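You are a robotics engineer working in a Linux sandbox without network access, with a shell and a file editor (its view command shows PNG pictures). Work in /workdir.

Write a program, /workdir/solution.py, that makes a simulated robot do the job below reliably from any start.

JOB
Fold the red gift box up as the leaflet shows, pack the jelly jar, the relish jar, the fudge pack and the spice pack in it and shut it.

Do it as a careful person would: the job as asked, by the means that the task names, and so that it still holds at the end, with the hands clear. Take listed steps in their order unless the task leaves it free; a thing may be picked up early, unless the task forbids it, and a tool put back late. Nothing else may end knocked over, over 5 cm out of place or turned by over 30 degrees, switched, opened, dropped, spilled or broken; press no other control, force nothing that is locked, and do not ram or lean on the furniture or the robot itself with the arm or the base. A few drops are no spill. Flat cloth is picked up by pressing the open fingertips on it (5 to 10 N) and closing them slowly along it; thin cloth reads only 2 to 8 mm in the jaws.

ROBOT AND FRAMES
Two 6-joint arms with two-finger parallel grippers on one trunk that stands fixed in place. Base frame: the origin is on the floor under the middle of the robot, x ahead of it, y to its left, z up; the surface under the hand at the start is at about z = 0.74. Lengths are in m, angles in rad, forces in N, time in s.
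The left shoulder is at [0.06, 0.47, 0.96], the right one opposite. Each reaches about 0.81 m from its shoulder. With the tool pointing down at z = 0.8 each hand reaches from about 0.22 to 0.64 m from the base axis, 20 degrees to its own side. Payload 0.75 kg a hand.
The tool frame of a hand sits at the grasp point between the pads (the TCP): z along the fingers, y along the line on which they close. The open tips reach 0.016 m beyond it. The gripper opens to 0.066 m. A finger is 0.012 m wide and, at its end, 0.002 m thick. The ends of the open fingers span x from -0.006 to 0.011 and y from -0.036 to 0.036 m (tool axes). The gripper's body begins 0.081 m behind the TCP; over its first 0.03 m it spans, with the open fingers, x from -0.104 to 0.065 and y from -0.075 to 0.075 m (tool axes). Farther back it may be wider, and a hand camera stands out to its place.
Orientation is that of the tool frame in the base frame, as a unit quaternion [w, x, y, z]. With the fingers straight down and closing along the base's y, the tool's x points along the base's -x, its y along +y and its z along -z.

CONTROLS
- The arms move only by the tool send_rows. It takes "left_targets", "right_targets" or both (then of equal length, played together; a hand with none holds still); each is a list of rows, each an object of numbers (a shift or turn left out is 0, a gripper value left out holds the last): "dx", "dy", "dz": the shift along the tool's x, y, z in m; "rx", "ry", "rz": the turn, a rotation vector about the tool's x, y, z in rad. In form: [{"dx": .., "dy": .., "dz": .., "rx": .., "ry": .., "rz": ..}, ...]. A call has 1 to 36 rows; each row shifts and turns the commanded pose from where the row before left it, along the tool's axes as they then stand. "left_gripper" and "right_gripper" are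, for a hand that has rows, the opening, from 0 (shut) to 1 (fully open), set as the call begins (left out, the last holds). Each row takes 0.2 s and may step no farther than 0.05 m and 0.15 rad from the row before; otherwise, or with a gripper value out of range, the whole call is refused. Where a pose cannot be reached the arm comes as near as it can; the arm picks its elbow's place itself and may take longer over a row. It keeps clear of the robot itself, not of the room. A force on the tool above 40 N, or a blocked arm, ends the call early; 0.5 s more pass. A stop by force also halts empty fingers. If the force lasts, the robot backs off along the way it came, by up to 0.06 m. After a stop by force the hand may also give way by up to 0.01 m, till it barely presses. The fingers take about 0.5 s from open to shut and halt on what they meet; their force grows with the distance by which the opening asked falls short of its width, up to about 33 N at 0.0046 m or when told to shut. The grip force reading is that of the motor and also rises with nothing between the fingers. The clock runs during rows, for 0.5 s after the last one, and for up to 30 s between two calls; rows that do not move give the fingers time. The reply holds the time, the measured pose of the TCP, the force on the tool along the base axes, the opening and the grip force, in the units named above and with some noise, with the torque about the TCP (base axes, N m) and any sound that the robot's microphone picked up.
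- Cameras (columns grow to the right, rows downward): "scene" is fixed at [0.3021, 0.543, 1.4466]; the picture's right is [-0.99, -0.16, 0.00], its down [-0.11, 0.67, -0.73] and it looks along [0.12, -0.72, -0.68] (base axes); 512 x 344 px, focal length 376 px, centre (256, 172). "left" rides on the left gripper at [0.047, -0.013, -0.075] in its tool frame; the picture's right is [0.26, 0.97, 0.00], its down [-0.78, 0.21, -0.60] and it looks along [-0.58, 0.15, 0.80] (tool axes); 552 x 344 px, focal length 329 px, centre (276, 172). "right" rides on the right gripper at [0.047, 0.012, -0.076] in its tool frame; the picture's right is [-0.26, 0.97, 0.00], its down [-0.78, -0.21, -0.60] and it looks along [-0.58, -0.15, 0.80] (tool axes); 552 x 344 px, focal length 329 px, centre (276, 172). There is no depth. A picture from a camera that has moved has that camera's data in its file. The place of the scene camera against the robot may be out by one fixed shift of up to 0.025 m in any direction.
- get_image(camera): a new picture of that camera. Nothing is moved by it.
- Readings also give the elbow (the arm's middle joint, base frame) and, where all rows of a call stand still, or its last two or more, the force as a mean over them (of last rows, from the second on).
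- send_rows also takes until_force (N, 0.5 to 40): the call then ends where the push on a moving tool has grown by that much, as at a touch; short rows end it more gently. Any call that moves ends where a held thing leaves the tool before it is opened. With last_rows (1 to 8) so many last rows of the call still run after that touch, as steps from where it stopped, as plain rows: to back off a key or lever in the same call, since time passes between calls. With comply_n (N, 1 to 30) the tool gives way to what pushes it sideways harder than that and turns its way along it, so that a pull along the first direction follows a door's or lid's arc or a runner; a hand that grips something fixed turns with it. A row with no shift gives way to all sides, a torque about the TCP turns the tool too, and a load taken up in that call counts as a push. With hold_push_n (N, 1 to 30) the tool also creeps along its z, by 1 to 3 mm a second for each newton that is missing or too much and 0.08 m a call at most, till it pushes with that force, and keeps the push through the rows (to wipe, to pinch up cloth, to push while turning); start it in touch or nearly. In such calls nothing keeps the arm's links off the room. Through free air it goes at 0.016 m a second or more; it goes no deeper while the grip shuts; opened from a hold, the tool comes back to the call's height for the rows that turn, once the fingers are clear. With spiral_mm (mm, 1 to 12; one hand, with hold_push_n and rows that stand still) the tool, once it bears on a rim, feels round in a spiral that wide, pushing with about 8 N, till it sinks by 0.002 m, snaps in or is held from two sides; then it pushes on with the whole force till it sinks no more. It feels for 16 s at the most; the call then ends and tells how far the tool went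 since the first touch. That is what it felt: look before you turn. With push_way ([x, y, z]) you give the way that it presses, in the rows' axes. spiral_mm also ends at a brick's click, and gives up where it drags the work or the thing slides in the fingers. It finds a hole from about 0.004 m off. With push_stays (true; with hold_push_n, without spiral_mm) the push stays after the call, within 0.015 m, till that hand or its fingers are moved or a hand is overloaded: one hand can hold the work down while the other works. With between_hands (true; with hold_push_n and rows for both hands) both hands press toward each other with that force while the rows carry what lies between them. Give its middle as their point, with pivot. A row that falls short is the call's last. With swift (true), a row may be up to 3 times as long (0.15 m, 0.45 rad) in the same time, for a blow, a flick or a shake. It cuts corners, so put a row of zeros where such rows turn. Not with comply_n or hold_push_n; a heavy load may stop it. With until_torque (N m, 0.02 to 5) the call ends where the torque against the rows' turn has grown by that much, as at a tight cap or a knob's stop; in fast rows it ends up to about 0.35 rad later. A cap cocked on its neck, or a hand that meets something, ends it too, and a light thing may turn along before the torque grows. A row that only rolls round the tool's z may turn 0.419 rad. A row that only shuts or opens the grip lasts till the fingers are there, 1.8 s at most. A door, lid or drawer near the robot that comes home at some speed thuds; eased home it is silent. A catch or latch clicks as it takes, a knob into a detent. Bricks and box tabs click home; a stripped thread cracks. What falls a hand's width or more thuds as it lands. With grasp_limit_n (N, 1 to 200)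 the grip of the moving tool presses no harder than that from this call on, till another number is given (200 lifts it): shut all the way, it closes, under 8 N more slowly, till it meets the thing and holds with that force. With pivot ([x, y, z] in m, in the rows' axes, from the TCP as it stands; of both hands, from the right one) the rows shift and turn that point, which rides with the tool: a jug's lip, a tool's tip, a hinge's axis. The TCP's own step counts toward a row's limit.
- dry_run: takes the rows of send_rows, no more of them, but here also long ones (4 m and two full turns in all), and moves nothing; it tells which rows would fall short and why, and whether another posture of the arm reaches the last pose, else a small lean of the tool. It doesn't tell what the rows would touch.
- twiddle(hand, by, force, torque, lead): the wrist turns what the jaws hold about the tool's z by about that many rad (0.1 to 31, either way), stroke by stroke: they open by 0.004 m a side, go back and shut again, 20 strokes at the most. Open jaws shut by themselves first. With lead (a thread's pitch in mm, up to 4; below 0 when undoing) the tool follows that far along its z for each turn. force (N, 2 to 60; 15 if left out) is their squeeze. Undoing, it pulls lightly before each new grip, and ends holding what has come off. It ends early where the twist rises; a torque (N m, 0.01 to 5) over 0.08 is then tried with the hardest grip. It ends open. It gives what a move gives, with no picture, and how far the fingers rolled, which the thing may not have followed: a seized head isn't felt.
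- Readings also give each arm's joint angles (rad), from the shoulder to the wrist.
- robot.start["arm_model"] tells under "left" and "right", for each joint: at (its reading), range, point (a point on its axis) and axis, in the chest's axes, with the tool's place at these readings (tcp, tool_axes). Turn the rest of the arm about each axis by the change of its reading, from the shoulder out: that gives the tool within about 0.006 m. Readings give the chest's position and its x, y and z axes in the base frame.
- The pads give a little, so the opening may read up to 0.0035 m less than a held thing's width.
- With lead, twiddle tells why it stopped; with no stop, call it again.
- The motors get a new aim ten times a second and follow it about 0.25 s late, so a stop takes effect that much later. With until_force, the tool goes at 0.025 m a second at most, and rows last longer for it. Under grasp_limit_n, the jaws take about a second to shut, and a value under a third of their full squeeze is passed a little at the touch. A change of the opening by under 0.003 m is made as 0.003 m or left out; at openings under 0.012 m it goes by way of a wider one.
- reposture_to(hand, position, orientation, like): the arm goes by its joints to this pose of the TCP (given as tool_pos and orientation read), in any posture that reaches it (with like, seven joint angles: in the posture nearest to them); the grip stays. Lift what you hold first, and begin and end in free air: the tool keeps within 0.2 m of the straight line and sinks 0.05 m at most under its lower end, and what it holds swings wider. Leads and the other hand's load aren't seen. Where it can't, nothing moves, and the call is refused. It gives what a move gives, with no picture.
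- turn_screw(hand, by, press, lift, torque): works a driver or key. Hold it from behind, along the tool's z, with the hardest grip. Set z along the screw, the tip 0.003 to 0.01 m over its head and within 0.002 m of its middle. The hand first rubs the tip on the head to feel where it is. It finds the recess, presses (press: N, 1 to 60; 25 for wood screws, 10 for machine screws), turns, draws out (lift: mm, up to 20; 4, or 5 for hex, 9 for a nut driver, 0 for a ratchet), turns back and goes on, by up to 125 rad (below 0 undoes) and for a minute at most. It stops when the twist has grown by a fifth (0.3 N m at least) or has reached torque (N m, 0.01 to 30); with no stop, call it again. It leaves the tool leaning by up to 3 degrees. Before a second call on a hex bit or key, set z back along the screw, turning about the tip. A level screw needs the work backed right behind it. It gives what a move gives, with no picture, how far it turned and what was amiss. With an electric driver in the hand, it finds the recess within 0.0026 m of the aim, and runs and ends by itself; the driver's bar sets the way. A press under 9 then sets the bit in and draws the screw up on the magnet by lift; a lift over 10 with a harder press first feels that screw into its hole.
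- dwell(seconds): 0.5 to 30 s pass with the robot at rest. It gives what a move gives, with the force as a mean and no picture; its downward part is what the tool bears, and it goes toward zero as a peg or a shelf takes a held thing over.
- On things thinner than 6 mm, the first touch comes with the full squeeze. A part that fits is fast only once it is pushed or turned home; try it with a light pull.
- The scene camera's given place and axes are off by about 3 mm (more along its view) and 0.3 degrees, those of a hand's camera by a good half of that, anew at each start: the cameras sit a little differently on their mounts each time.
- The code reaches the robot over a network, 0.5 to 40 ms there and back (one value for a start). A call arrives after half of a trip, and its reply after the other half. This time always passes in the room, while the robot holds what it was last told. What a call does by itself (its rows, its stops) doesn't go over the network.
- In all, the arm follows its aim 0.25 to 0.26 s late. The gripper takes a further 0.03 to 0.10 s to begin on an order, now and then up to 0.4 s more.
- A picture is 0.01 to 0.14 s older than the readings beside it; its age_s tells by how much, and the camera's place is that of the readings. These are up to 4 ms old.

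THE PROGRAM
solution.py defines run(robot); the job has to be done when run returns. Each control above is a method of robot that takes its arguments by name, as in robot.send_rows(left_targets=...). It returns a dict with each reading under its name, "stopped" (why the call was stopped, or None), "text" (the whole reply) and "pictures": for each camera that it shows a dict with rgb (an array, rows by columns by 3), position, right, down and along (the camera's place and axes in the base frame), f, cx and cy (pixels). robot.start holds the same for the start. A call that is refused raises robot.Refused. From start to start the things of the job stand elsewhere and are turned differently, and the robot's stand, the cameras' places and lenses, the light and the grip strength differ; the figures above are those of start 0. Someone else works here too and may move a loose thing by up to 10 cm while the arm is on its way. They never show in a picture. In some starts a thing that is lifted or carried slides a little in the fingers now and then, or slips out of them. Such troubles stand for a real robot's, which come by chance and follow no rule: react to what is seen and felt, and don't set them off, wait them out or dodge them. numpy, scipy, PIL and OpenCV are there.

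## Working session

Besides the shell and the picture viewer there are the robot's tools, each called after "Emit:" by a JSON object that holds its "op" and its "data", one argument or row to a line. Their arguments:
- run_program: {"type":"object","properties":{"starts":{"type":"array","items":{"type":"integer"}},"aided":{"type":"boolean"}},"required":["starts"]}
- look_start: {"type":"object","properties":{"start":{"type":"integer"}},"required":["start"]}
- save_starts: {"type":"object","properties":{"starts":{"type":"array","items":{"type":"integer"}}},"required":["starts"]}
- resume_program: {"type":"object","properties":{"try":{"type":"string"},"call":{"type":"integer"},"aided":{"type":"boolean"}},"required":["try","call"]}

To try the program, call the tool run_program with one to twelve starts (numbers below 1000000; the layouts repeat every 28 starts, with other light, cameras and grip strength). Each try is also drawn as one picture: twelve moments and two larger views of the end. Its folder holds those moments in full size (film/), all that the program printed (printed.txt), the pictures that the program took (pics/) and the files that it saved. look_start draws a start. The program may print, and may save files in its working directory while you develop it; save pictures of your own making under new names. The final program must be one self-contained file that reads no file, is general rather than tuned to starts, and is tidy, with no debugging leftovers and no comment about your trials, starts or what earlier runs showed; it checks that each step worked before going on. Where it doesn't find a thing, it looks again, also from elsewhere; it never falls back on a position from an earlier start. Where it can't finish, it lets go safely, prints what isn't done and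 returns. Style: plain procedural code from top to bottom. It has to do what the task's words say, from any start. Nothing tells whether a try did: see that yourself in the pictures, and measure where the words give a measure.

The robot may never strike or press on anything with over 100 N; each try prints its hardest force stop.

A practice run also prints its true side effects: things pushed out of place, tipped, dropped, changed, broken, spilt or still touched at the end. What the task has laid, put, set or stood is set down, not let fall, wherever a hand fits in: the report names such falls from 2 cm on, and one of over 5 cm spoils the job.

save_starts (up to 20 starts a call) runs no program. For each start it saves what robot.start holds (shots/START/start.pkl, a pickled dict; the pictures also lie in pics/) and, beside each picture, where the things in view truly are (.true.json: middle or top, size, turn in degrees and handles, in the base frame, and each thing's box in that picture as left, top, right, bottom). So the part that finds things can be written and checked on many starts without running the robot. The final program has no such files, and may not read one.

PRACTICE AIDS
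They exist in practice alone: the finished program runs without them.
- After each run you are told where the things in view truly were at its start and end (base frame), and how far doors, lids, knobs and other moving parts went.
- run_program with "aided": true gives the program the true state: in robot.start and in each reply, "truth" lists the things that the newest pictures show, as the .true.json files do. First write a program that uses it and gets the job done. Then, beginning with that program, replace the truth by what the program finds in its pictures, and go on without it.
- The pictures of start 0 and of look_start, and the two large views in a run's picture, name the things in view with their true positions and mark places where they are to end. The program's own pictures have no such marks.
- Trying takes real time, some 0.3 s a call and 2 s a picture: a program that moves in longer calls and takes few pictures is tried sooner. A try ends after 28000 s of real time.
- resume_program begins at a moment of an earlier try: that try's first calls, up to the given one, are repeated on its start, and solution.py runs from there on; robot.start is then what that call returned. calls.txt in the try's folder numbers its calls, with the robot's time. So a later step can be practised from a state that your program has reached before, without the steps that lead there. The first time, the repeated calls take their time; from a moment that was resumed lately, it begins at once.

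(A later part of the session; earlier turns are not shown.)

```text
truly, parts that move: red gift box right outer wall turns from 90 (shut) to 0 (open) degrees: 0 at the start, 0 to 90.4 on the way, 89.7 at the end; red gift box right back ear turns from 90 (shut) to 0 (open) degrees: 0 at the start, -1.5 to 148.6 on the way, 89.6 at the end; red gift box left front ear turns from 90 (shut) to 0 (open) degrees: -0 at the start, -5.3 to 152.3 on the way, 89.6 at the end; red gift box back wall turns from 90 (shut) to 0 (open) degrees: -0 at the start, -0 to 140.1 on the way, 90.8 at the end; red gift box right wall top turns from 90 (shut) to 0 (open) degrees: 0 at the start, -0.3 to 95.3 on the way, 79.7 at the end; red gift box right inner wall turns from 90 (shut) to 0 (open) degrees: 0 at the start, 0 to 111.5 on the way, 99.6 at the end; red gift box right front ear turns from 90 (shut) to 0 (open) degrees: -0 at the start, -5.3 to 149.5 on the way, 89.6 at the end; red gift box left wall top turns from 90 (shut) to 0 (open) degrees: 0 at the start, -0.7 to 98.6 on the way, 82.7 at the end
The box is folded, packed and shut.

start 5: the program ran to its end; ended at 309 s after 230 calls; force stops 2, the hardest at 40 N; side effects: none; picture: runs/044_start5/film.png
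truly, at the start (base frame, m): red gift box middle [0.246, -0.046, 0.741], turned -88.0 degrees; jelly jar middle [0.417, 0.182, 0.76], turned 75.0 degrees; red gift box inside top [0.25, -0.046, 0.743], turned -88.0 degrees; relish jar middle [0.369, -0.316, 0.76], turned 7.0 degrees; fudge pack middle [0.49, 0.31, 0.75], turned -153.0 degrees; spice pack middle [0.448, -0.261, 0.75], turned -39.0 degrees; red gift box right lid wing middle [0.443, -0.149, 0.741], turned to 0.0 degrees (shut 90.0, open 0.0); red gift box right outer wall middle [0.252, -0.177, 0.741], turned to 0.0 degrees (shut 90.0, open 0.0); red gift box right wall top middle [0.253, -0.213, 0.741], turned to 0.0 degrees (shut 90.0, open 0.0); red gift box back wall middle [0.343, -0.042, 0.741], turned to -0.0 degrees (shut 90.0, open 0.0); red gift box right inner wall middle [0.255, -0.248, 0.741], turned to 0.0 degrees (shut 90.0, open 0.0); red gift box lid middle [0.438, -0.038, 0.741], turned to -0.0 degrees (shut 90.0, open 0.0); red gift box left back ear middle [0.336, 0.081, 0.741], turned to 0.0 degrees (shut 90.0, open 0.0); red gift box left lid wing middle [0.434, 0.073, 0.741], turned to 0.0 degrees (shut 90.0, open 0.0); red gift box left wall top middle [0.24, 0.121, 0.741], turned to 0.0 degrees (shut 90.0, open 0.0); red gift box left outer wall middle [0.241, 0.085, 0.741], turned to 0.0 degrees (shut 90.0, open 0.0)
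truly, at the end (base frame, m): red gift box middle [0.423, 0.014, 0.741], turned -88.0 degrees; jelly jar middle [0.607, 0.309, 0.76], turned 98.0 degrees; red gift box inside top [0.427, 0.014, 0.743], turned -88.0 degrees; relish jar middle [0.598, -0.23, 0.76], turned 4.0 degrees; fudge pack middle [0.512, 0.345, 0.75], turned -170.0 degrees; spice pack middle [0.585, -0.311, 0.75], turned -8.0 degrees; red gift box left inner wall middle [0.418, 0.216, 0.742], turned to 0.1 degrees (shut 90.0, open 0.0); red gift box left front ear middle [0.325, 0.135, 0.742], turned to 0.9 degrees (shut 90.0, open 0.0); red gift box left wall top middle [0.419, 0.181, 0.742], turned to -0.2 degrees (shut 90.0, open 0.0); red gift box right inner wall middle [0.429, -0.188, 0.742], turned to 0.1 degrees (shut 90.0, open 0.0); red gift box right front ear middle [0.331, -0.112, 0.742], turned to 0.2 degrees (shut 90.0, open 0.0); red gift box left outer wall middle [0.42, 0.145, 0.742], turned to 0.1 degrees (shut 90.0, open 0.0); red gift box right wall top middle [0.428, -0.153, 0.742], turned to -0.2 degrees (shut 90.0, open 0.0); red gift box left lid wing middle [0.517, 0.128, 0.866], turned to 0.2 degrees (shut 90.0, open 0.0); red gift box left back ear middle [0.489, 0.139, 0.772], turned to 5.5 degrees (shut 90.0, open 0.0); red gift box right outer wall middle [0.427, -0.117, 0.742], turned to 0.0 degrees (shut 90.0, open 0.0)
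truly, parts that move: red gift box right lid wing turns from 90 (shut) to 0 (open) degrees: 0 at the start, 0 to 0.3 on the way, 0.3 at the end; red gift box right outer wall turns from 90 (shut) to 0 (open) degrees: 0 at the start, 0 to 0.4 on the way, 0 at the end; red gift box right wall top turns from 90 (shut) to 0 (open) degrees: 0 at the start, -0.4 to 0 on the way, -0.2 at the end; red gift box back wall turns from 90 (shut) to 0 (open) degrees: -0 at the start, -0 to 139.3 on the way, 75.3 at the end; red gift box right inner wall turns from 90 (shut) to 0 (open) degrees: 0 at the start, -0.1 to 0.5 on the way, 0.1 at the end; red gift box lid turns from 90 (shut) to 0 (open) degrees: -0 at the start, -0 to 0.1 on the way, 0.1 at the end; red gift box left back ear turns from 90 (shut) to 0 (open) degrees: 0 at the start, -26.8 to 105 on the way, 5.5 at the end; red gift box left lid wing turns from 90 (shut) to 0 (open) degrees: 0 at the start, 0 to 0.3 on the way, 0.2 at the end
Stopped: the front wall cannot be lifted. Not done: fold the box; pack the jars and the packs; shut the lid.

start 6: the program ran to its end; ended at 517 s after 298 calls; force stops 0; side effects: none; picture: runs/044_start6/film.png
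truly, at the start (base frame, m): red gift box middle [0.261, 0.029, 0.741], turned -84.0 degrees; jelly jar middle [0.406, 0.219, 0.76], turned 19.0 degrees; red gift box inside top [0.265, 0.029, 0.743], turned -84.0 degrees; relish jar middle [0.394, -0.228, 0.76], turned -144.0 degrees; fudge pack middle [0.581, 0.223, 0.75], turned -32.0 degrees; spice pack middle [0.478, -0.177, 0.75], turned 113.0 degrees; red gift box right wall top middle [0.278, -0.137, 0.741], turned to 0.0 degrees (shut 90.0, open 0.0); red gift box right inner wall middle [0.281, -0.172, 0.741], turned to 0.0 degrees (shut 90.0, open 0.0); red gift box right outer wall middle [0.274, -0.102, 0.741], turned to 0.0 degrees (shut 90.0, open 0.0); red gift box right back ear middle [0.368, -0.085, 0.741], turned to 0.0 degrees (shut 90.0, open 0.0); red gift box left back ear middle [0.344, 0.161, 0.741], turned to 0.0 degrees (shut 90.0, open 0.0); red gift box left outer wall middle [0.249, 0.159, 0.741], turned to 0.0 degrees (shut 90.0, open 0.0); red gift box left wall top middle [0.245, 0.195, 0.741], turned to 0.0 degrees (shut 90.0, open 0.0); red gift box back wall middle [0.358, 0.038, 0.741], turned to -0.0 degrees (shut 90.0, open 0.0); red gift box left inner wall middle [0.242, 0.23, 0.741], turned to 0.0 degrees (shut 90.0, open 0.0); red gift box right front ear middle [0.179, -0.103, 0.741], turned to -0.0 degrees (shut 90.0, open 0.0)
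truly, at the end (base frame, m): red gift box middle [0.395, -0.017, 0.795], turned -79.0 degrees; jelly jar middle [0.493, 0.342, 0.76], turned 38.0 degrees; red gift box inside top [0.399, -0.017, 0.792], turned -79.0 degrees; relish jar middle [0.673, -0.252, 0.76], turned -140.0 degrees; fudge pack middle [0.581, 0.223, 0.75], turned -32.0 degrees; spice pack middle [0.59, -0.236, 0.75], turned 160.0 degrees; red gift box left inner wall middle [0.357, 0.181, 0.797], turned to 1.1 degrees (shut 90.0, open 0.0); red gift box left wall top middle [0.363, 0.146, 0.796], turned to 1.1 degrees (shut 90.0, open 0.0); red gift box right front ear middle [0.421, -0.11, 0.851], turned to 87.8 degrees (shut 90.0, open 0.0); red gift box left outer wall middle [0.37, 0.111, 0.795], turned to 0.6 degrees (shut 90.0, open 0.0); red gift box left front ear middle [0.383, 0.078, 0.852], turned to 87.4 degrees (shut 90.0, open 0.0); red gift box right outer wall middle [0.44, -0.13, 0.808], turned to 51.5 degrees (shut 90.0, open 0.0); red gift box right wall top middle [0.467, -0.145, 0.824], turned to 31.6 degrees (shut 90.0, open 0.0); red gift box right inner wall middle [0.475, -0.114, 0.834], turned to 71.3 degrees (shut 90.0, open 0.0); red gift box front wall middle [0.382, -0.021, 0.871], turned to 76.4 degrees (shut 90.0, open 0.0); red gift box left back ear middle [0.436, 0.09, 0.776], turned to 85.8 degrees (shut 90.0, open 0.0)
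truly, parts that move: red gift box right wall top turns from 90 (shut) to 0 (open) degrees: 0 at the start, -0.4 to 62.1 on the way, 31.6 at the end; red gift box right inner wall turns from 90 (shut) to 0 (open) degrees: 0 at the start, -0.2 to 121.6 on the way, 71.3 at the end; red gift box right outer wall turns from 90 (shut) to 0 (open) degrees: 0 at the start, 0 to 90.9 on the way, 51.5 at the end; red gift box right back ear turns from 90 (shut) to 0 (open) degrees: 0 at the start, -2.9 to 150.9 on the way, 89.5 at the end; red gift box left back ear turns from 90 (shut) to 0 (open) degrees: 0 at the start, -19.4 to 145 on the way, 85.8 at the end; red gift box left outer wall turns from 90 (shut) to 0 (open) degrees: 0 at the start, -0.3 to 2.4 on the way, 0.6 at the end; red gift box left wall top turns from 90 (shut) to 0 (open) degrees: 0 at the start, -0.7 to 2.2 on the way, 1.1 at the end; red gift box back wall turns from 90 (shut) to 0 (open) degrees: -0 at the start, -0 to 136.2 on the way, 81.7 at the end
Stopped: the tabs of the right wall do not click home. Not done: fold the box; pack the jars and the packs; shut the lid.

start 8: the program ran to its end; ended at 859 s after 501 calls; force stops 1, the hardest at 40 N; side effects: none; picture: runs/044_start8/film.png
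truly, at the start (base frame, m): red gift box middle [0.313, 0.049, 0.741], turned -93.0 degrees; jelly jar middle [0.411, 0.368, 0.76], turned -17.0 degrees; red gift box inside top [0.317, 0.048, 0.743], turned -93.0 degrees; relish jar middle [0.425, -0.154, 0.76], turned 55.0 degrees; fudge pack middle [0.491, 0.259, 0.75], turned -37.0 degrees; spice pack middle [0.544, -0.162, 0.75], turned 83.0 degrees; red gift box left inner wall middle [0.325, 0.25, 0.741], turned to 0.0 degrees (shut 90.0, open 0.0); red gift box left back ear middle [0.416, 0.166, 0.741], turned to 0.0 degrees (shut 90.0, open 0.0); red gift box left outer wall middle [0.321, 0.179, 0.741], turned to 0.0 degrees (shut 90.0, open 0.0); red gift box left lid wing middle [0.512, 0.148, 0.741], turned to 0.0 degrees (shut 90.0, open 0.0); red gift box left front ear middle [0.226, 0.178, 0.741], turned to -0.0 degrees (shut 90.0, open 0.0); red gift box right outer wall middle [0.305, -0.082, 0.741], turned to 0.0 degrees (shut 90.0, open 0.0); red gift box right wall top middle [0.303, -0.118, 0.741], turned to 0.0 degrees (shut 90.0, open 0.0); red gift box right front ear middle [0.211, -0.069, 0.741], turned to -0.0 degrees (shut 90.0, open 0.0); red gift box right inner wall middle [0.301, -0.153, 0.741], turned to 0.0 degrees (shut 90.0, open 0.0); red gift box back wall middle [0.41, 0.043, 0.741], turned to -0.0 degrees (shut 90.0, open 0.0)
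truly, at the end (base frame, m): red gift box middle [0.429, 0.0, 0.741], turned -90.0 degrees; red gift box left wall top middle [0.43, 0.095, 0.807], turned to 78.8 degrees (shut 90.0, open 0.0); red gift box right wall top middle [0.429, -0.095, 0.807], turned to 81.2 degrees (shut 90.0, open 0.0); red gift box left outer wall middle [0.43, 0.099, 0.774], turned to 89.7 degrees (shut 90.0, open 0.0); red gift box right outer wall middle [0.429, -0.098, 0.774], turned to 89.6 degrees (shut 90.0, open 0.0); red gift box left inner wall middle [0.43, 0.092, 0.776], turned to 100.5 degrees (shut 90.0, open 0.0); red gift box right inner wall middle [0.429, -0.091, 0.776], turned to 98.1 degrees (shut 90.0, open 0.0); red gift box front wall middle [0.365, 0.001, 0.774], turned to 89.2 degrees (shut 90.0, open 0.0); red gift box lid middle [0.43, 0.0, 0.804], turned to 90.9 degrees (shut 90.0, open 0.0); red gift box back wall middle [0.493, 0.0, 0.774], turned to 91.1 degrees (shut 90.0, open 0.0)
truly, parts that move: red gift box left inner wall turns from 90 (shut) to 0 (open) degrees: 0 at the start, 0 to 111.1 on the way, 100.5 at the end; red gift box left back ear turns from 90 (shut) to 0 (open) degrees: 0 at the start, -25.2 to 150.3 on the way, 89.6 at the end; red gift box left outer wall turns from 90 (shut) to 0 (open) degrees: 0 at the start, -0.1 to 90.4 on the way, 89.7 at the end; red gift box left lid wing turns from 90 (shut) to 0 (open) degrees: 0 at the start, -1.2 to 151.3 on the way, 90.2 at the end; red gift box left front ear turns from 90 (shut) to 0 (open) degrees: -0 at the start, -6.7 to 152.9 on the way, 89.6 at the end; red gift box right outer wall turns from 90 (shut) to 0 (open) degrees: 0 at the start, -0.1 to 90.4 on the way, 89.6 at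 the end; red gift box right wall top turns from 90 (shut) to 0 (open) degrees: 0 at the start, -0.2 to 98 on the way, 81.2 at the end; red gift box right front ear turns from 90 (shut) to 0 (open) degrees: -0 at the start, -6.7 to 147.7 on the way, 89.6 at the end
The box is folded, packed and shut.

start 10: the program ran to its end; ended at 522 s after 298 calls; force stops 0; side effects: none; picture: runs/044_start10/film.png
truly, at the start (base frame, m): red gift box middle [0.3, 0.078, 0.741], turned -114.0 degrees; jelly jar middle [0.439, 0.339, 0.76], turned 57.0 degrees; red gift box inside top [0.303, 0.077, 0.743], turned -114.0 degrees; relish jar middle [0.636, -0.104, 0.76], turned -114.0 degrees; fudge pack middle [0.498, 0.232, 0.75], turned -2.0 degrees; spice pack middle [0.384, -0.214, 0.75], turned -153.0 degrees; red gift box left inner wall middle [0.383, 0.263, 0.741], turned to 0.0 degrees (shut 90.0, open 0.0); red gift box left wall top middle [0.368, 0.231, 0.741], turned to 0.0 degrees (shut 90.0, open 0.0); red gift box left outer wall middle [0.353, 0.198, 0.741], turned to 0.0 degrees (shut 90.0, open 0.0); red gift box left back ear middle [0.437, 0.152, 0.741], turned to 0.0 degrees (shut 90.0, open 0.0); red gift box left front ear middle [0.264, 0.23, 0.741], turned to -0.0 degrees (shut 90.0, open 0.0); red gift box right wall top middle [0.231, -0.074, 0.741], turned to 0.0 degrees (shut 90.0, open 0.0); red gift box right outer wall middle [0.246, -0.041, 0.741], turned to 0.0 degrees (shut 90.0, open 0.0); red gift box right back ear middle [0.336, -0.073, 0.741], turned to 0.0 degrees (shut 90.0, open 0.0); red gift box right inner wall middle [0.217, -0.106, 0.741], turned to 0.0 degrees (shut 90.0, open 0.0); red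 gift box left lid wing middle [0.521, 0.101, 0.741], turned to 0.0 degrees (shut 90.0, open 0.0)
truly, at the end (base frame, m): red gift box middle [0.387, -0.021, 0.741], turned -76.0 degrees; jelly jar middle [0.591, 0.336, 0.76], turned 62.0 degrees; red gift box inside top [0.391, -0.02, 0.743], turned -76.0 degrees; relish jar middle [0.602, -0.226, 0.76], turned -144.0 degrees; fudge pack middle [0.511, 0.348, 0.75], turned 10.0 degrees; spice pack middle [0.672, -0.237, 0.75], turned -180.0 degrees; red gift box left inner wall middle [0.338, 0.175, 0.743], turned to 0.7 degrees (shut 90.0, open 0.0); red gift box right wall top middle [0.421, -0.156, 0.796], turned to 40.0 degrees (shut 90.0, open 0.0); red gift box right inner wall middle [0.414, -0.127, 0.811], turned to 65.9 degrees (shut 90.0, open 0.0); red gift box right front ear middle [0.371, -0.124, 0.777], turned to 88.3 degrees (shut 90.0, open 0.0); red gift box left wall top middle [0.346, 0.141, 0.742], turned to 0.8 degrees (shut 90.0, open 0.0); red gift box left lid wing middle [0.457, 0.111, 0.865], turned to 0.1 degrees (shut 90.0, open 0.0); red gift box right outer wall middle [0.416, -0.136, 0.767], turned to 51.5 degrees (shut 90.0, open 0.0); red gift box left outer wall middle [0.355, 0.106, 0.742], turned to 0.2 degrees (shut 90.0, open 0.0); red gift box left front ear middle [0.325, 0.06, 0.777], turned to 92.7 degrees (shut 90.0, open 0.0); red gift box left back ear middle [0.407, 0.083, 0.78], turned to 88.2 degrees (shut 90.0, open 0.0)
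truly, parts that move: red gift box left inner wall turns from 90 (shut) to 0 (open) degrees: 0 at the start, 0 to 1.1 on the way, 0.7 at the end; red gift box left wall top turns from 90 (shut) to 0 (open) degrees: 0 at the start, -0.7 to 1.9 on the way, 0.8 at the end; red gift box left outer wall turns from 90 (shut) to 0 (open) degrees: 0 at the start, -0.3 to 2.4 on the way, 0.2 at the end; red gift box left back ear turns from 90 (shut) to 0 (open) degrees: 0 at the start, -27.8 to 149.2 on the way, 88.2 at the end; red gift box left front ear turns from 90 (shut) to 0 (open) degrees: -0 at the start, -3.1 to 156.5 on the way, 92.7 at the end; red gift box right wall top turns from 90 (shut) to 0 (open) degrees: 0 at the start, -0.4 to 78.8 on the way, 40 at the end; red gift box right outer wall turns from 90 (shut) to 0 (open) degrees: 0 at the start, 0 to 90.5 on the way, 51.5 at the end; red gift box right back ear turns from 90 (shut) to 0 (open) degrees: 0 at the start, -1.2 to 152 on the way, 85.4 at the end
Stopped: the tabs of the right wall do not click home. Not done: fold the box; pack the jars and the packs; shut the lid.

start 12: the program ran to its end; ended at 889 s after 497 calls; force stops 2, the hardest at 40 N; side effects: none; picture: runs/044_start12/film.png
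truly, at the start (base frame, m): red gift box middle [0.328, 0.074, 0.741], turned -103.0 degrees; jelly jar middle [0.483, 0.253, 0.76], turned -33.0 degrees; red gift box inside top [0.332, 0.074, 0.743], turned -103.0 degrees; relish jar middle [0.471, -0.144, 0.76], turned 17.0 degrees; fudge pack middle [0.503, 0.336, 0.75], turned 127.0 degrees; spice pack middle [0.592, -0.14, 0.75], turned -69.0 degrees; red gift box left inner wall middle [0.373, 0.272, 0.741], turned to 0.0 degrees (shut 90.0, open 0.0); red gift box left wall top middle [0.365, 0.237, 0.741], turned to 0.0 degrees (shut 90.0, open 0.0); red gift box right outer wall middle [0.299, -0.053, 0.741], turned to 0.0 degrees (shut 90.0, open 0.0); red gift box right wall top middle [0.291, -0.088, 0.741], turned to 0.0 degrees (shut 90.0, open 0.0); red gift box left outer wall middle [0.357, 0.202, 0.741], turned to 0.0 degrees (shut 90.0, open 0.0); red gift box right inner wall middle [0.283, -0.123, 0.741], turned to 0.0 degrees (shut 90.0, open 0.0); red gift box right front ear middle [0.208, -0.025, 0.741], turned to -0.0 degrees (shut 90.0, open 0.0); red gift box left back ear middle [0.449, 0.174, 0.741], turned to 0.0 degrees (shut 90.0, open 0.0); red gift box right back ear middle [0.394, -0.067, 0.741], turned to 0.0 degrees (shut 90.0, open 0.0); red gift box left front ear middle [0.263, 0.216, 0.741], turned to -0.0 degrees (shut 90.0, open 0.0)
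truly, at the end (base frame, m): red gift box middle [0.449, 0.004, 0.741], turned -83.0 degrees; jelly jar middle [0.479, 0.043, 0.763], turned -19.0 degrees; red gift box inside top [0.453, 0.004, 0.743], turned -83.0 degrees; relish jar middle [0.487, -0.026, 0.763], turned 46.0 degrees; fudge pack middle [0.424, 0.039, 0.753], turned -173.0 degrees; spice pack middle [0.425, -0.033, 0.753], turned 7.0 degrees; red gift box left wall top middle [0.437, 0.098, 0.807], turned to 81.0 degrees (shut 90.0, open 0.0); red gift box left outer wall middle [0.437, 0.101, 0.774], turned to 89.6 degrees (shut 90.0, open 0.0); red gift box left lid wing middle [0.478, 0.095, 0.87], turned to 89.2 degrees (shut 90.0, open 0.0); red gift box left inner wall middle [0.438, 0.094, 0.776], turned to 98.3 degrees (shut 90.0, open 0.0); red gift box right wall top middle [0.461, -0.091, 0.807], turned to 80.6 degrees (shut 90.0, open 0.0); red gift box right outer wall middle [0.461, -0.094, 0.774], turned to 89.6 degrees (shut 90.0, open 0.0); red gift box right lid wing middle [0.5, -0.078, 0.87], turned to 90.4 degrees (shut 90.0, open 0.0); red gift box right inner wall middle [0.461, -0.087, 0.776], turned to 98.7 degrees (shut 90.0, open 0.0); red gift box front wall middle [0.385, -0.004, 0.774], turned to 89.5 degrees (shut 90.0, open 0.0); red gift box tuck flap middle [0.489, 0.008, 0.947], turned to 55.6 degrees (shut 90.0, open 0.0)
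truly, parts that move: red gift box left inner wall turns from 90 (shut) to 0 (open) degrees: 0 at the start, 0 to 110 on the way, 98.3 at the end; red gift box left wall top turns from 90 (shut) to 0 (open) degrees: 0 at the start, -0.7 to 91.3 on the way, 81 at the end; red gift box right outer wall turns from 90 (shut) to 0 (open) degrees: 0 at the start, 0 to 90.4 on the way, 89.6 at the end; red gift box right wall top turns from 90 (shut) to 0 (open) degrees: 0 at the start, -0.3 to 93.7 on the way, 80.6 at the end; red gift box left outer wall turns from 90 (shut) to 0 (open) degrees: 0 at the start, -0.1 to 90.4 on the way, 89.6 at the end; red gift box right inner wall turns from 90 (shut) to 0 (open) degrees: 0 at the start, -0.1 to 111.4 on the way, 98.7 at the end; red gift box right front ear turns from 90 (shut) to 0 (open) degrees: -0 at the start, -2.9 to 146 on the way, 89.6 at the end; red gift box left back ear turns from 90 (shut) to 0 (open) degrees: 0 at the start, -27.7 to 147.1 on the way, 89.6 at the end
Stopped: the right hand cannot reach [0.5 0.  1. ]. Not done: shut the lid.

start 16: the program ran to its end; ended at 613 s after 375 calls; force stops 2, the hardest at 40 N; side effects: none; picture: runs/044_start16/film.png
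truly, at the start (base frame, m): red gift box middle [0.316, -0.018, 0.741], turned -81.0 degrees; jelly jar middle [0.481, 0.254, 0.76], turned -15.0 degrees; red gift box inside top [0.319, -0.018, 0.743], turned -81.0 degrees; relish jar middle [0.468, -0.225, 0.76], turned 135.0 degrees; fudge pack middle [0.57, 0.22, 0.75], turned 140.0 degrees; spice pack middle [0.565, -0.192, 0.75], turned 5.0 degrees; red gift box right outer wall middle [0.336, -0.148, 0.741], turned to 0.0 degrees (shut 90.0, open 0.0); red gift box right wall top middle [0.342, -0.183, 0.741], turned to 0.0 degrees (shut 90.0, open 0.0); red gift box right back ear middle [0.429, -0.125, 0.741], turned to 0.0 degrees (shut 90.0, open 0.0); red gift box right front ear middle [0.241, -0.156, 0.741], turned to -0.0 degrees (shut 90.0, open 0.0); red gift box right inner wall middle [0.348, -0.218, 0.741], turned to 0.0 degrees (shut 90.0, open 0.0); red gift box left wall top middle [0.289, 0.146, 0.741], turned to 0.0 degrees (shut 90.0, open 0.0); red gift box left outer wall middle [0.295, 0.111, 0.741], turned to 0.0 degrees (shut 90.0, open 0.0); red gift box left inner wall middle [0.283, 0.181, 0.741], turned to 0.0 degrees (shut 90.0, open 0.0); red gift box left back ear middle [0.39, 0.119, 0.741], turned to 0.0 degrees (shut 90.0, open 0.0); red gift box back wall middle [0.411, -0.003, 0.741], turned to -0.0 degrees (shut 90.0, open 0.0)
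truly, at the end (base frame, m): red gift box middle [0.43, 0.01, 0.741], turned -85.0 degrees; jelly jar middle [0.663, 0.195, 0.76], turned -7.0 degrees; red gift box inside top [0.434, 0.011, 0.743], turned -85.0 degrees; relish jar middle [0.636, -0.287, 0.76], turned 122.0 degrees; fudge pack middle [0.57, 0.22, 0.75], turned 140.0 degrees; spice pack middle [0.592, -0.235, 0.75], turned -2.0 degrees; red gift box left wall top middle [0.422, 0.105, 0.807], turned to 83.1 degrees (shut 90.0, open 0.0); red gift box left lid wing middle [0.486, 0.127, 0.87], turned to 0.1 degrees (shut 90.0, open 0.0); red gift box left outer wall middle [0.421, 0.108, 0.774], turned to 89.6 degrees (shut 90.0, open 0.0); red gift box right wall top middle [0.439, -0.085, 0.807], turned to 82.7 degrees (shut 90.0, open 0.0); red gift box left inner wall middle [0.422, 0.101, 0.775], turned to 96.2 degrees (shut 90.0, open 0.0); red gift box right outer wall middle [0.439, -0.088, 0.774], turned to 89.6 degrees (shut 90.0, open 0.0); red gift box right inner wall middle [0.439, -0.081, 0.775], turned to 96.6 degrees (shut 90.0, open 0.0); red gift box right lid wing middle [0.506, -0.095, 0.87], turned to 0.1 degrees (shut 90.0, open 0.0); red gift box front wall middle [0.366, 0.004, 0.774], turned to 88.8 degrees (shut 90.0, open 0.0); red gift box tuck flap middle [0.497, 0.016, 0.96], turned to -0.0 degrees (shut 90.0, open 0.0)
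truly, parts that move: red gift box right outer wall turns from 90 (shut) to 0 (open) degrees: 0 at the start, 0 to 90.4 on the way, 89.6 at the end; red gift box right wall top turns from 90 (shut) to 0 (open) degrees: 0 at the start, -0.4 to 98.2 on the way, 82.7 at the end; red gift box right back ear turns from 90 (shut) to 0 (open) degrees: 0 at the start, -1.8 to 149.4 on the way, 89.6 at the end; red gift box right front ear turns from 90 (shut) to 0 (open) degrees: -0 at the start, -9.9 to 142.2 on the way, 89.6 at the end; red gift box right inner wall turns from 90 (shut) to 0 (open) degrees: 0 at the start, 0 to 110.2 on the way, 96.6 at the end; red gift box left wall top turns from 90 (shut) to 0 (open) degrees: 0 at the start, -0.8 to 96.7 on the way, 83.1 at the end; red gift box left outer wall turns from 90 (shut) to 0 (open) degrees: 0 at the start, -0.7 to 90.4 on the way, 89.6 at the end; red gift box left inner wall turns from 90 (shut) to 0 (open) degrees: 0 at the start, 0 to 109.8 on the way, 96.2 at the end
Stopped: the jelly jar cannot be packed. Not done: pack the jars and the packs; shut the lid.

start 19: the program ran to its end; ended at 39 s after 37 calls; force stops 0; side effects: none; picture: runs/044_start19/film.png
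truly, at the start (base frame, m): red gift box middle [0.293, 0.061, 0.741], turned -76.0 degrees; jelly jar middle [0.446, 0.372, 0.76], turned -81.0 degrees; red gift box inside top [0.297, 0.062, 0.743], turned -76.0 degrees; relish jar middle [0.583, -0.141, 0.76], turned -24.0 degrees; fudge pack middle [0.62, 0.227, 0.75], turned 90.0 degrees; spice pack middle [0.577, -0.223, 0.75], turned 177.0 degrees; red gift box left back ear middle [0.356, 0.204, 0.741], turned to 0.0 degrees (shut 90.0, open 0.0); red gift box left lid wing middle [0.453, 0.215, 0.741], turned to 0.0 degrees (shut 90.0, open 0.0); red gift box back wall middle [0.387, 0.084, 0.741], turned to -0.0 degrees (shut 90.0, open 0.0); red gift box left outer wall middle [0.261, 0.188, 0.741], turned to 0.0 degrees (shut 90.0, open 0.0); red gift box lid middle [0.479, 0.107, 0.741], turned to -0.0 degrees (shut 90.0, open 0.0); red gift box left wall top middle [0.253, 0.223, 0.741], turned to 0.0 degrees (shut 90.0, open 0.0); red gift box left inner wall middle [0.244, 0.257, 0.741], turned to 0.0 degrees (shut 90.0, open 0.0); red gift box tuck flap middle [0.567, 0.129, 0.741], turned to -0.0 degrees (shut 90.0, open 0.0); red gift box left front ear middle [0.171, 0.158, 0.741], turned to -0.0 degrees (shut 90.0, open 0.0); red gift box right back ear middle [0.415, -0.036, 0.741], turned to 0.0 degrees (shut 90.0, open 0.0)
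truly, at the end (base frame, m): red gift box middle [0.293, 0.061, 0.741], turned -76.0 degrees; jelly jar middle [0.446, 0.372, 0.76], turned -81.0 degrees; relish jar middle [0.583, -0.141, 0.76], turned -24.0 degrees; fudge pack middle [0.62, 0.227, 0.75], turned 90.0 degrees; spice pack middle [0.577, -0.223, 0.75], turned 177.0 degrees; red gift box left inner wall middle [0.244, 0.257, 0.741], turned to 0.0 degrees (shut 90.0, open 0.0); red gift box left wall top middle [0.253, 0.223, 0.741], turned to 0.0 degrees (shut 90.0, open 0.0); red gift box left back ear middle [0.356, 0.204, 0.741], turned to 0.0 degrees (shut 90.0, open 0.0); red gift box left outer wall middle [0.261, 0.188, 0.741], turned to 0.0 degrees (shut 90.0, open 0.0); red gift box right inner wall middle [0.342, -0.135, 0.741], turned to 0.0 degrees (shut 90.0, open 0.0); red gift box left lid wing middle [0.453, 0.215, 0.741], turned to 0.0 degrees (shut 90.0, open 0.0); red gift box right wall top middle [0.333, -0.101, 0.741], turned to 0.0 degrees (shut 90.0, open 0.0); red gift box left front ear middle [0.171, 0.158, 0.741], turned to -0.0 degrees (shut 90.0, open 0.0); red gift box right front ear middle [0.231, -0.082, 0.741], turned to -0.0 degrees (shut 90.0, open 0.0); red gift box right outer wall middle [0.325, -0.066, 0.741], turned to 0.0 degrees (shut 90.0, open 0.0); red gift box back wall middle [0.387, 0.084, 0.741], turned to -0.0 degrees (shut 90.0, open 0.0)
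truly, parts that move: red gift box left back ear turns from 90 (shut) to 0 (open) degrees: 0 at the start, 0 to 0 on the way, 0 at the end; red gift box left lid wing turns from 90 (shut) to 0 (open) degrees: 0 at the start, 0 to 0 on the way, 0 at the end; red gift box back wall turns from 90 (shut) to 0 (open) degrees: -0 at the start, -0 to -0 on the way, -0 at the end; red gift box left outer wall turns from 90 (shut) to 0 (open) degrees: 0 at the start, 0 to 0 on the way, 0 at the end; red gift box lid turns from 90 (shut) to 0 (open) degrees: -0 at the start, -0 to -0 on the way, -0 at the end; red gift box left wall top turns from 90 (shut) to 0 (open) degrees: 0 at the start, 0 to 0 on the way, 0 at the end; red gift box left inner wall turns from 90 (shut) to 0 (open) degrees: 0 at the start, 0 to 0 on the way, 0 at the end; red gift box tuck flap turns from 90 (shut) to 0 (open) degrees: -0 at the start, -0 to -0 on the way, -0 at the end
  return _methods._mean(a, axis=axis, dtype=dtype,
  ret = um.true_divide(
Stopped: not all four things are to be found. Not done: find the box, the jars and the packs; make room on the table; fold the box; pack the jars and the packs; shut the lid.

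start 24: the program ran to its end; ended at 333 s after 246 calls; force stops 2, the hardest at 40 N; side effects: none; picture: runs/044_start24/film.png
truly, at the start (base frame, m): red gift box middle [0.293, 0.028, 0.741], turned -96.0 degrees; jelly jar middle [0.492, 0.311, 0.76], turned 5.0 degrees; red gift box inside top [0.297, 0.028, 0.743], turned -96.0 degrees; relish jar middle [0.299, -0.237, 0.76], turned -107.0 degrees; fudge pack middle [0.54, 0.2, 0.75], turned 149.0 degrees; spice pack middle [0.655, -0.14, 0.75], turned -61.0 degrees; red gift box right wall top middle [0.276, -0.138, 0.741], turned to 0.0 degrees (shut 90.0, open 0.0); red gift box right back ear middle [0.375, -0.104, 0.741], turned to 0.0 degrees (shut 90.0, open 0.0); red gift box right outer wall middle [0.28, -0.102, 0.741], turned to 0.0 degrees (shut 90.0, open 0.0); red gift box right inner wall middle [0.273, -0.173, 0.741], turned to 0.0 degrees (shut 90.0, open 0.0); red gift box right lid wing middle [0.474, -0.101, 0.741], turned to 0.0 degrees (shut 90.0, open 0.0); red gift box right front ear middle [0.186, -0.086, 0.741], turned to -0.0 degrees (shut 90.0, open 0.0); red gift box back wall middle [0.389, 0.019, 0.741], turned to -0.0 degrees (shut 90.0, open 0.0); red gift box left inner wall middle [0.312, 0.229, 0.741], turned to 0.0 degrees (shut 90.0, open 0.0); red gift box left wall top middle [0.309, 0.194, 0.741], turned to 0.0 degrees (shut 90.0, open 0.0); red gift box left outer wall middle [0.305, 0.158, 0.741], turned to 0.0 degrees (shut 90.0, open 0.0)
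truly, at the end (base frame, m): red gift box middle [0.422, 0.029, 0.741], turned -87.0 degrees; jelly jar middle [0.494, 0.347, 0.76], turned 9.0 degrees; red gift box inside top [0.426, 0.029, 0.743], turned -87.0 degrees; relish jar middle [0.669, -0.227, 0.76], turned -91.0 degrees; fudge pack middle [0.585, 0.313, 0.75], turned -171.0 degrees; spice pack middle [0.591, -0.229, 0.75], turned -1.0 degrees; red gift box left front ear middle [0.321, 0.148, 0.744], turned to 0.8 degrees (shut 90.0, open 0.0); red gift box left inner wall middle [0.412, 0.231, 0.742], turned to 0.1 degrees (shut 90.0, open 0.0); red gift box left wall top middle [0.413, 0.196, 0.742], turned to -0.2 degrees (shut 90.0, open 0.0); red gift box right inner wall middle [0.432, -0.173, 0.742], turned to 0.2 degrees (shut 90.0, open 0.0); red gift box left outer wall middle [0.415, 0.16, 0.742], turned to 0.1 degrees (shut 90.0, open 0.0); red gift box right front ear middle [0.333, -0.099, 0.744], turned to 0.5 degrees (shut 90.0, open 0.0); red gift box right wall top middle [0.43, -0.138, 0.742], turned to -0.3 degrees (shut 90.0, open 0.0); red gift box left lid wing middle [0.517, 0.145, 0.865], turned to 0.9 degrees (shut 90.0, open 0.0); red gift box left back ear middle [0.486, 0.156, 0.772], turned to 5.3 degrees (shut 90.0, open 0.0); red gift box right outer wall middle [0.428, -0.102, 0.742], turned to 0.1 degrees (shut 90.0, open 0.0)
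truly, parts that move: red gift box right wall top turns from 90 (shut) to 0 (open) degrees: 0 at the start, -0.4 to 0 on the way, -0.3 at the end; red gift box right back ear turns from 90 (shut) to 0 (open) degrees: 0 at the start, -1.3 to 0.1 on the way, -1.1 at the end; red gift box right outer wall turns from 90 (shut) to 0 (open) degrees: 0 at the start, -0.1 to 0.3 on the way, 0.1 at the end; red gift box right inner wall turns from 90 (shut) to 0 (open) degrees: 0 at the start, -0.2 to 0.5 on the way, 0.2 at the end; red gift box right lid wing turns from 90 (shut) to 0 (open) degrees: 0 at the start, 0 to 0.2 on the way, 0.1 at the end; red gift box right front ear turns from 90 (shut) to 0 (open) degrees: -0 at the start, -0 to 0.8 on the way, 0.5 at the end; red gift box back wall turns from 90 (shut) to 0 (open) degrees: -0 at the start, -0 to 137.3 on the way, 73.1 at the end; red gift box left inner wall turns from 90 (shut) to 0 (open) degrees: 0 at the start, 0 to 1.8 on the way, 0.1 at the end
Stopped: the front wall cannot be lifted. Not done: fold the box; pack the jars and the packs; shut the lid.

start 27: the program ran to its end; ended at 617 s after 364 calls; force stops 0; side effects: none; picture: runs/044_start27/film.png
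truly, at the start (base frame, m): red gift box middle [0.254, 0.014, 0.741], turned -93.0 degrees; jelly jar middle [0.473, 0.19, 0.76], turned -152.0 degrees; red gift box inside top [0.258, 0.014, 0.743], turned -93.0 degrees; relish jar middle [0.525, -0.292, 0.76], turned -89.0 degrees; fudge pack middle [0.35, 0.278, 0.75], turned 121.0 degrees; spice pack middle [0.448, -0.275, 0.75], turned -101.0 degrees; red gift box right back ear middle [0.343, -0.114, 0.741], turned to 0.0 degrees (shut 90.0, open 0.0); red gift box right lid wing middle [0.441, -0.106, 0.741], turned to 0.0 degrees (shut 90.0, open 0.0); red gift box right wall top middle [0.246, -0.153, 0.741], turned to 0.0 degrees (shut 90.0, open 0.0); red gift box right inner wall middle [0.245, -0.188, 0.741], turned to 0.0 degrees (shut 90.0, open 0.0); red gift box right outer wall middle [0.248, -0.117, 0.741], turned to 0.0 degrees (shut 90.0, open 0.0); red gift box back wall middle [0.35, 0.01, 0.741], turned to -0.0 degrees (shut 90.0, open 0.0); red gift box lid middle [0.445, 0.006, 0.741], turned to -0.0 degrees (shut 90.0, open 0.0); red gift box left outer wall middle [0.259, 0.145, 0.741], turned to 0.0 degrees (shut 90.0, open 0.0); red gift box tuck flap middle [0.536, 0.002, 0.741], turned to -0.0 degrees (shut 90.0, open 0.0); red gift box left wall top middle [0.261, 0.181, 0.741], turned to 0.0 degrees (shut 90.0, open 0.0)
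truly, at the end (base frame, m): red gift box middle [0.425, 0.0, 0.741], turned -87.0 degrees; jelly jar middle [0.498, 0.345, 0.76], turned -133.0 degrees; red gift box inside top [0.429, 0.0, 0.743], turned -87.0 degrees; relish jar middle [0.605, -0.289, 0.76], turned -92.0 degrees; fudge pack middle [0.587, 0.34, 0.75], turned 172.0 degrees; spice pack middle [0.593, -0.206, 0.75], turned -178.0 degrees; red gift box right wall top middle [0.43, -0.095, 0.807], turned to 83.7 degrees (shut 90.0, open 0.0); red gift box right front ear middle [0.393, -0.097, 0.774], turned to 89.5 degrees (shut 90.0, open 0.0); red gift box left wall top middle [0.42, 0.095, 0.807], turned to 79.0 degrees (shut 90.0, open 0.0); red gift box left front ear middle [0.383, 0.093, 0.774], turned to 89.6 degrees (shut 90.0, open 0.0); red gift box left lid wing middle [0.485, 0.114, 0.87], turned to 0.2 degrees (shut 90.0, open 0.0); red gift box right lid wing middle [0.496, -0.108, 0.87], turned to 0.1 degrees (shut 90.0, open 0.0); red gift box right outer wall middle [0.43, -0.099, 0.774], turned to 89.6 degrees (shut 90.0, open 0.0); red gift box left outer wall middle [0.42, 0.098, 0.774], turned to 89.7 degrees (shut 90.0, open 0.0); red gift box left inner wall middle [0.42, 0.091, 0.776], turned to 100.3 degrees (shut 90.0, open 0.0); red gift box left back ear middle [0.456, 0.097, 0.773], turned to 89.6 degrees (shut 90.0, open 0.0)
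truly, parts that move: red gift box right back ear turns from 90 (shut) to 0 (open) degrees: 0 at the start, -1.7 to 153 on the way, 89.8 at the end; red gift box right lid wing turns from 90 (shut) to 0 (open) degrees: 0 at the start, 0 to 0.2 on the way, 0.1 at the end; red gift box right wall top turns from 90 (shut) to 0 (open) degrees: 0 at the start, -0.2 to 97.9 on the way, 83.7 at the end; red gift box right inner wall turns from 90 (shut) to 0 (open) degrees: 0 at the start, -0.1 to 111.5 on the way, 95.7 at the end; red gift box right outer wall turns from 90 (shut) to 0 (open) degrees: 0 at the start, -0.1 to 90.5 on the way, 89.6 at the end; red gift box back wall turns from 90 (shut) to 0 (open) degrees: -0 at the start, -0 to 139.1 on the way, 88.9 at the end; red gift box lid turns from 90 (shut) to 0 (open) degrees: -0 at the start, -0 to 3.9 on the way, 0.6 at the end; red gift box left outer wall turns from 90 (shut) to 0 (open) degrees: 0 at the start, 0 to 90.4 on the way, 89.7 at the end
Stopped: the tabs of the left wall do not click home. Not done: fold the box; pack the jars and the packs; shut the lid.
```

```bash
cd /workdir; for s in 0 5 24; do echo "=== $s"; sed -n '/== work/,$p' runs/044_start$s/dev.txt | cut -c1-230 | head -24; done
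```

```text
=== 0
145 207s == work back=80? lbe=5? | 421 -2 741 y0 t0
   see 150 look share 0.88 err [ 0.6  2.6 -0. ] 
152 224s   butt [-129.1   32.8    0.1] g66.0 [-17. -12.  14.] back=78 lbe=5 | 421 -2 741 y0 t0
154 227s   up [-95.1  38.8  46.5] g66.0 [-4. -8. -2.] back=78 lbe=5 | 422 -2 741 y1 t0
   see 157 look share 0.90 err [ 0.5  3.4 -0.4] *front+4
   see 161 look share 0.91 err [ 0.6  3.3 -0.4] 
163 234s   butt [-128.9   19.6    0.2] g66.0 [-17. -12.  14.] back=78 lbe=5 | 422 -2 741 y1 t0
165 236s   up [-97.2  25.4  46.2] g66.0 [ -6. -10.  -1.] back=78 lbe=5 | 422 -2 741 y2 t0
   see 168 look share 0.91 err [ 1.2  2.9 -1. ] *front+2
   see 172 look share 0.92 err [ 1.5  2.8 -1. ] 
174 243s   butt [-129.3   42.6    0.3] g66.0 [-18. -13.  11.] back=78 lbe=5 | 422 -2 741 y2 t0
176 245s   up [-98.   45.6  44.2] g66.0 [-5. -6. -2.] back=77 lbe=5 | 423 -2 741 y2 t0
   see 179 look share 0.91 err [ 0.7  3.7 -0.6] *front+3
   see 183 look share 0.92 err [ 0.8  3.6 -0.6] 
185 252s   butt [-128.8   34.1    0.2] g66.0 [-18. -13.   9.] back=77 lbe=5 | 423 -2 741 y2 t0
187 254s   up [-97.7  36.9  47.5] g66.0 [-4. -6. -2.] back=77 lbe=5 | 423 -2 741 y3 t0
   BAD 190 look share 0.91 err [ 1.   4.3 -0.9] *front+4
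   see 194 look share 0.90 err [ 1.6  2.4 -0.9] 
196 261s   butt [-129.5   50.3    0.1] g66.0 [-18. -13.  14.] back=77 lbe=5 | 423 -1 741 y3 t0
198 263s   up [-101.1   56.8   43.8] g66.0 [-4. -6. -2.] back=77 lbe=5 | 423 -1 741 y3 t0
   BAD 201 look share 0.90 err [ 0.9  4.  -0.9] *front+4
   see 205 look share 0.91 err [ 1.5  2.7 -0.9] 
207 270s   butt [-128.9   21.1    0.2] g66.0 [-20. -16.  14.] back=77 lbe=5 | 423 -2 741 y3 t0
209 272s   up [-93.8  26.9  46.5] g66.0 [ -6. -11.   1.] back=77 lbe=5 | 424 -2 741 y3 t0
=== 5
155 223s == work back=80? lbe=6? | 422 -5 741 y0 t0
   see 160 look share 0.74 err [-3.3  1.2 -0.8] 
162 240s   butt [-132.1   28.6   -0.3] g65.9 [-18. -10.  18.] back=77 lbe=6 | 423 -6 741 y0 t0
164 243s   up [-96.6  33.6  47.8] g65.8 [ -5. -10.  -0.] back=77 lbe=6 | 424 -6 741 y1 t0
   see 167 look share 0.80 err [-3.9  1.5 -1.1] *front-1
   see 171 look share 0.79 err [-2.9  1.2 -0.9] 
173 250s   butt [-126.2   21.    -0.1] g65.9 [-18. -10.   9.] back=77 lbe=6 | 425 -6 741 y1 t0
175 252s   up [-94.7  26.5  46.5] g65.8 [-5. -9. -1.] back=76 lbe=6 | 425 -5 741 y1 t0
   BAD 178 look share 0.79 err [-4.7  0.4 -0.8] *front-1
   see 182 look share 0.81 err [-3.4  0.9 -0.6] 
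184 259s   butt [-127.7   41.4   -0. ] g65.9 [-17. -12.  11.] back=76 lbe=6 | 424 -5 741 y1 t0
186 261s   up [-98.4  40.8  49. ] g65.8 [-6. -9. -0.] back=76 lbe=6 | 424 -5 741 y2 t0
   see 189 look share 0.82 err [-3.6  0.9 -1.2] *front-1
   see 193 look share 0.80 err [-2.7  0.9 -1. ] 
195 268s   butt [-127.4   28.8    0.1] g65.9 [-15.  -7.   9.] back=76 lbe=6 | 424 -5 741 y2 t0
197 270s   up [-96.7  32.3  47.3] g65.8 [-6. -9. -1.] back=76 lbe=6 | 424 -5 741 y2 t0
   BAD 200 look share 0.83 err [-4.4  0.6 -1.4] *front-0
   see 204 look share 0.81 err [-2.9  1.5 -1.2] 
206 277s   butt [-126.6   53.1   -0.1] g65.9 [-15. -11.   8.] back=76 lbe=6 | 424 -5 741 y2 t0
208 280s   up [-101.5   53.2   48.3] g65.8 [-5. -8. -1.] back=76 lbe=6 | 424 -5 741 y2 t0
   see 211 look share 0.81 err [-3.6  1.2 -1.1] *front-1
   see 215 look share 0.75 err [-2.8  1.1 -0.9] 
217 286s   butt [-126.6   20.8   -0.1] g65.9 [-18. -14.   9.] back=76 lbe=6 | 424 -5 741 y2 t0
219 289s   up [-94.2  21.4  49.8] g65.8 [ -7. -11.   1.] back=76 lbe=6 | 424 -5 741 y2 t0
=== 24
171 249s == work back=78? lbe=6? | 419 4 742 y0 t0
   see 176 look share 0.83 err [0.  0.4 0.1] 
178 266s   butt [-130.9   30.3    1.9] g66.0 [-18. -13.  13.] back=76 lbe=6 | 419 4 741 y0 t0
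180 269s   up [-94.1  35.7  47.2] g66.0 [-3. -6. -3.] back=75 lbe=6 | 420 5 741 y1 t0
   see 183 look share 0.88 err [-1.2  1.9 -0.3] *front+6
   see 187 look share 0.80 err [-1.   2.2 -0.2] 
189 275s   butt [-130.    20.2    1.8] g66.0 [-17. -14.  16.] back=75 lbe=6 | 420 5 741 y1 t0
191 278s   up [-96.3  23.4  46.6] g66.0 [-5. -9. -1.] back=75 lbe=6 | 421 5 741 y1 t0
   BAD 194 look share 0.87 err [-2.3  4.5  0.2] *front+9
   see 198 look share 0.90 err [-0.4 -1.   0.1] 
   ! call 200 ['fold_front_wall', 'lift_front', 'prise'] ['stopped in row 5 (right hand): the force on the tool passed its limit at 40 N (the readings are from after the stop); the commanded pose is now the measured one']
200 284s   butt [-135.6   39.7    2.1] g65.9 [4. 8. 1.] back=75 lbe=6 | 421 5 741 y1 t0
202 287s   up [-98.2  47.1  43.7] g66.0 [-3. -6. -2.] back=75 lbe=6 | 423 6 741 y3 t0
   BAD 205 look share 0.88 err [-2.3  5.  -0.3] *front+10
   see 209 look share 0.89 err [ 0.1 -1.  -0.2] 
211 293s   butt [-131.7   30.6    2.1] g66.0 [-18. -13.  20.] back=75 lbe=6 | 423 6 741 y3 t0
213 296s   up [-98.4  34.6  44.4] g66.0 [-4. -7. -1.] back=74 lbe=6 | 423 6 741 y3 t0
   see 216 look share 0.87 err [-1.4  3.7  0. ] *front+8
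   BAD 220 look share 0.84 err [-1.1  4.6  0.2] front+8
222 302s   butt [-130.4   50.4    1.8] g66.0 [-17. -14.  11.] back=74 lbe=6 | 423 6 741 y3 t0
224 305s   up [-96.2  55.8  49.8] g66.0 [-5. -8. -1.] back=74 lbe=6 | 424 6 741 y4 t0
   see 227 look share 0.89 err [-1.7  3.6 -0.4] *front+8
   BAD 231 look share 0.79 err [-1.7  4.6 -0.2] front+8
233 311s   butt [-130.8   17.8    1.9] g66.0 [-22. -18.  14.] back=74 lbe=6 | 424 6 741 y4 t0
```

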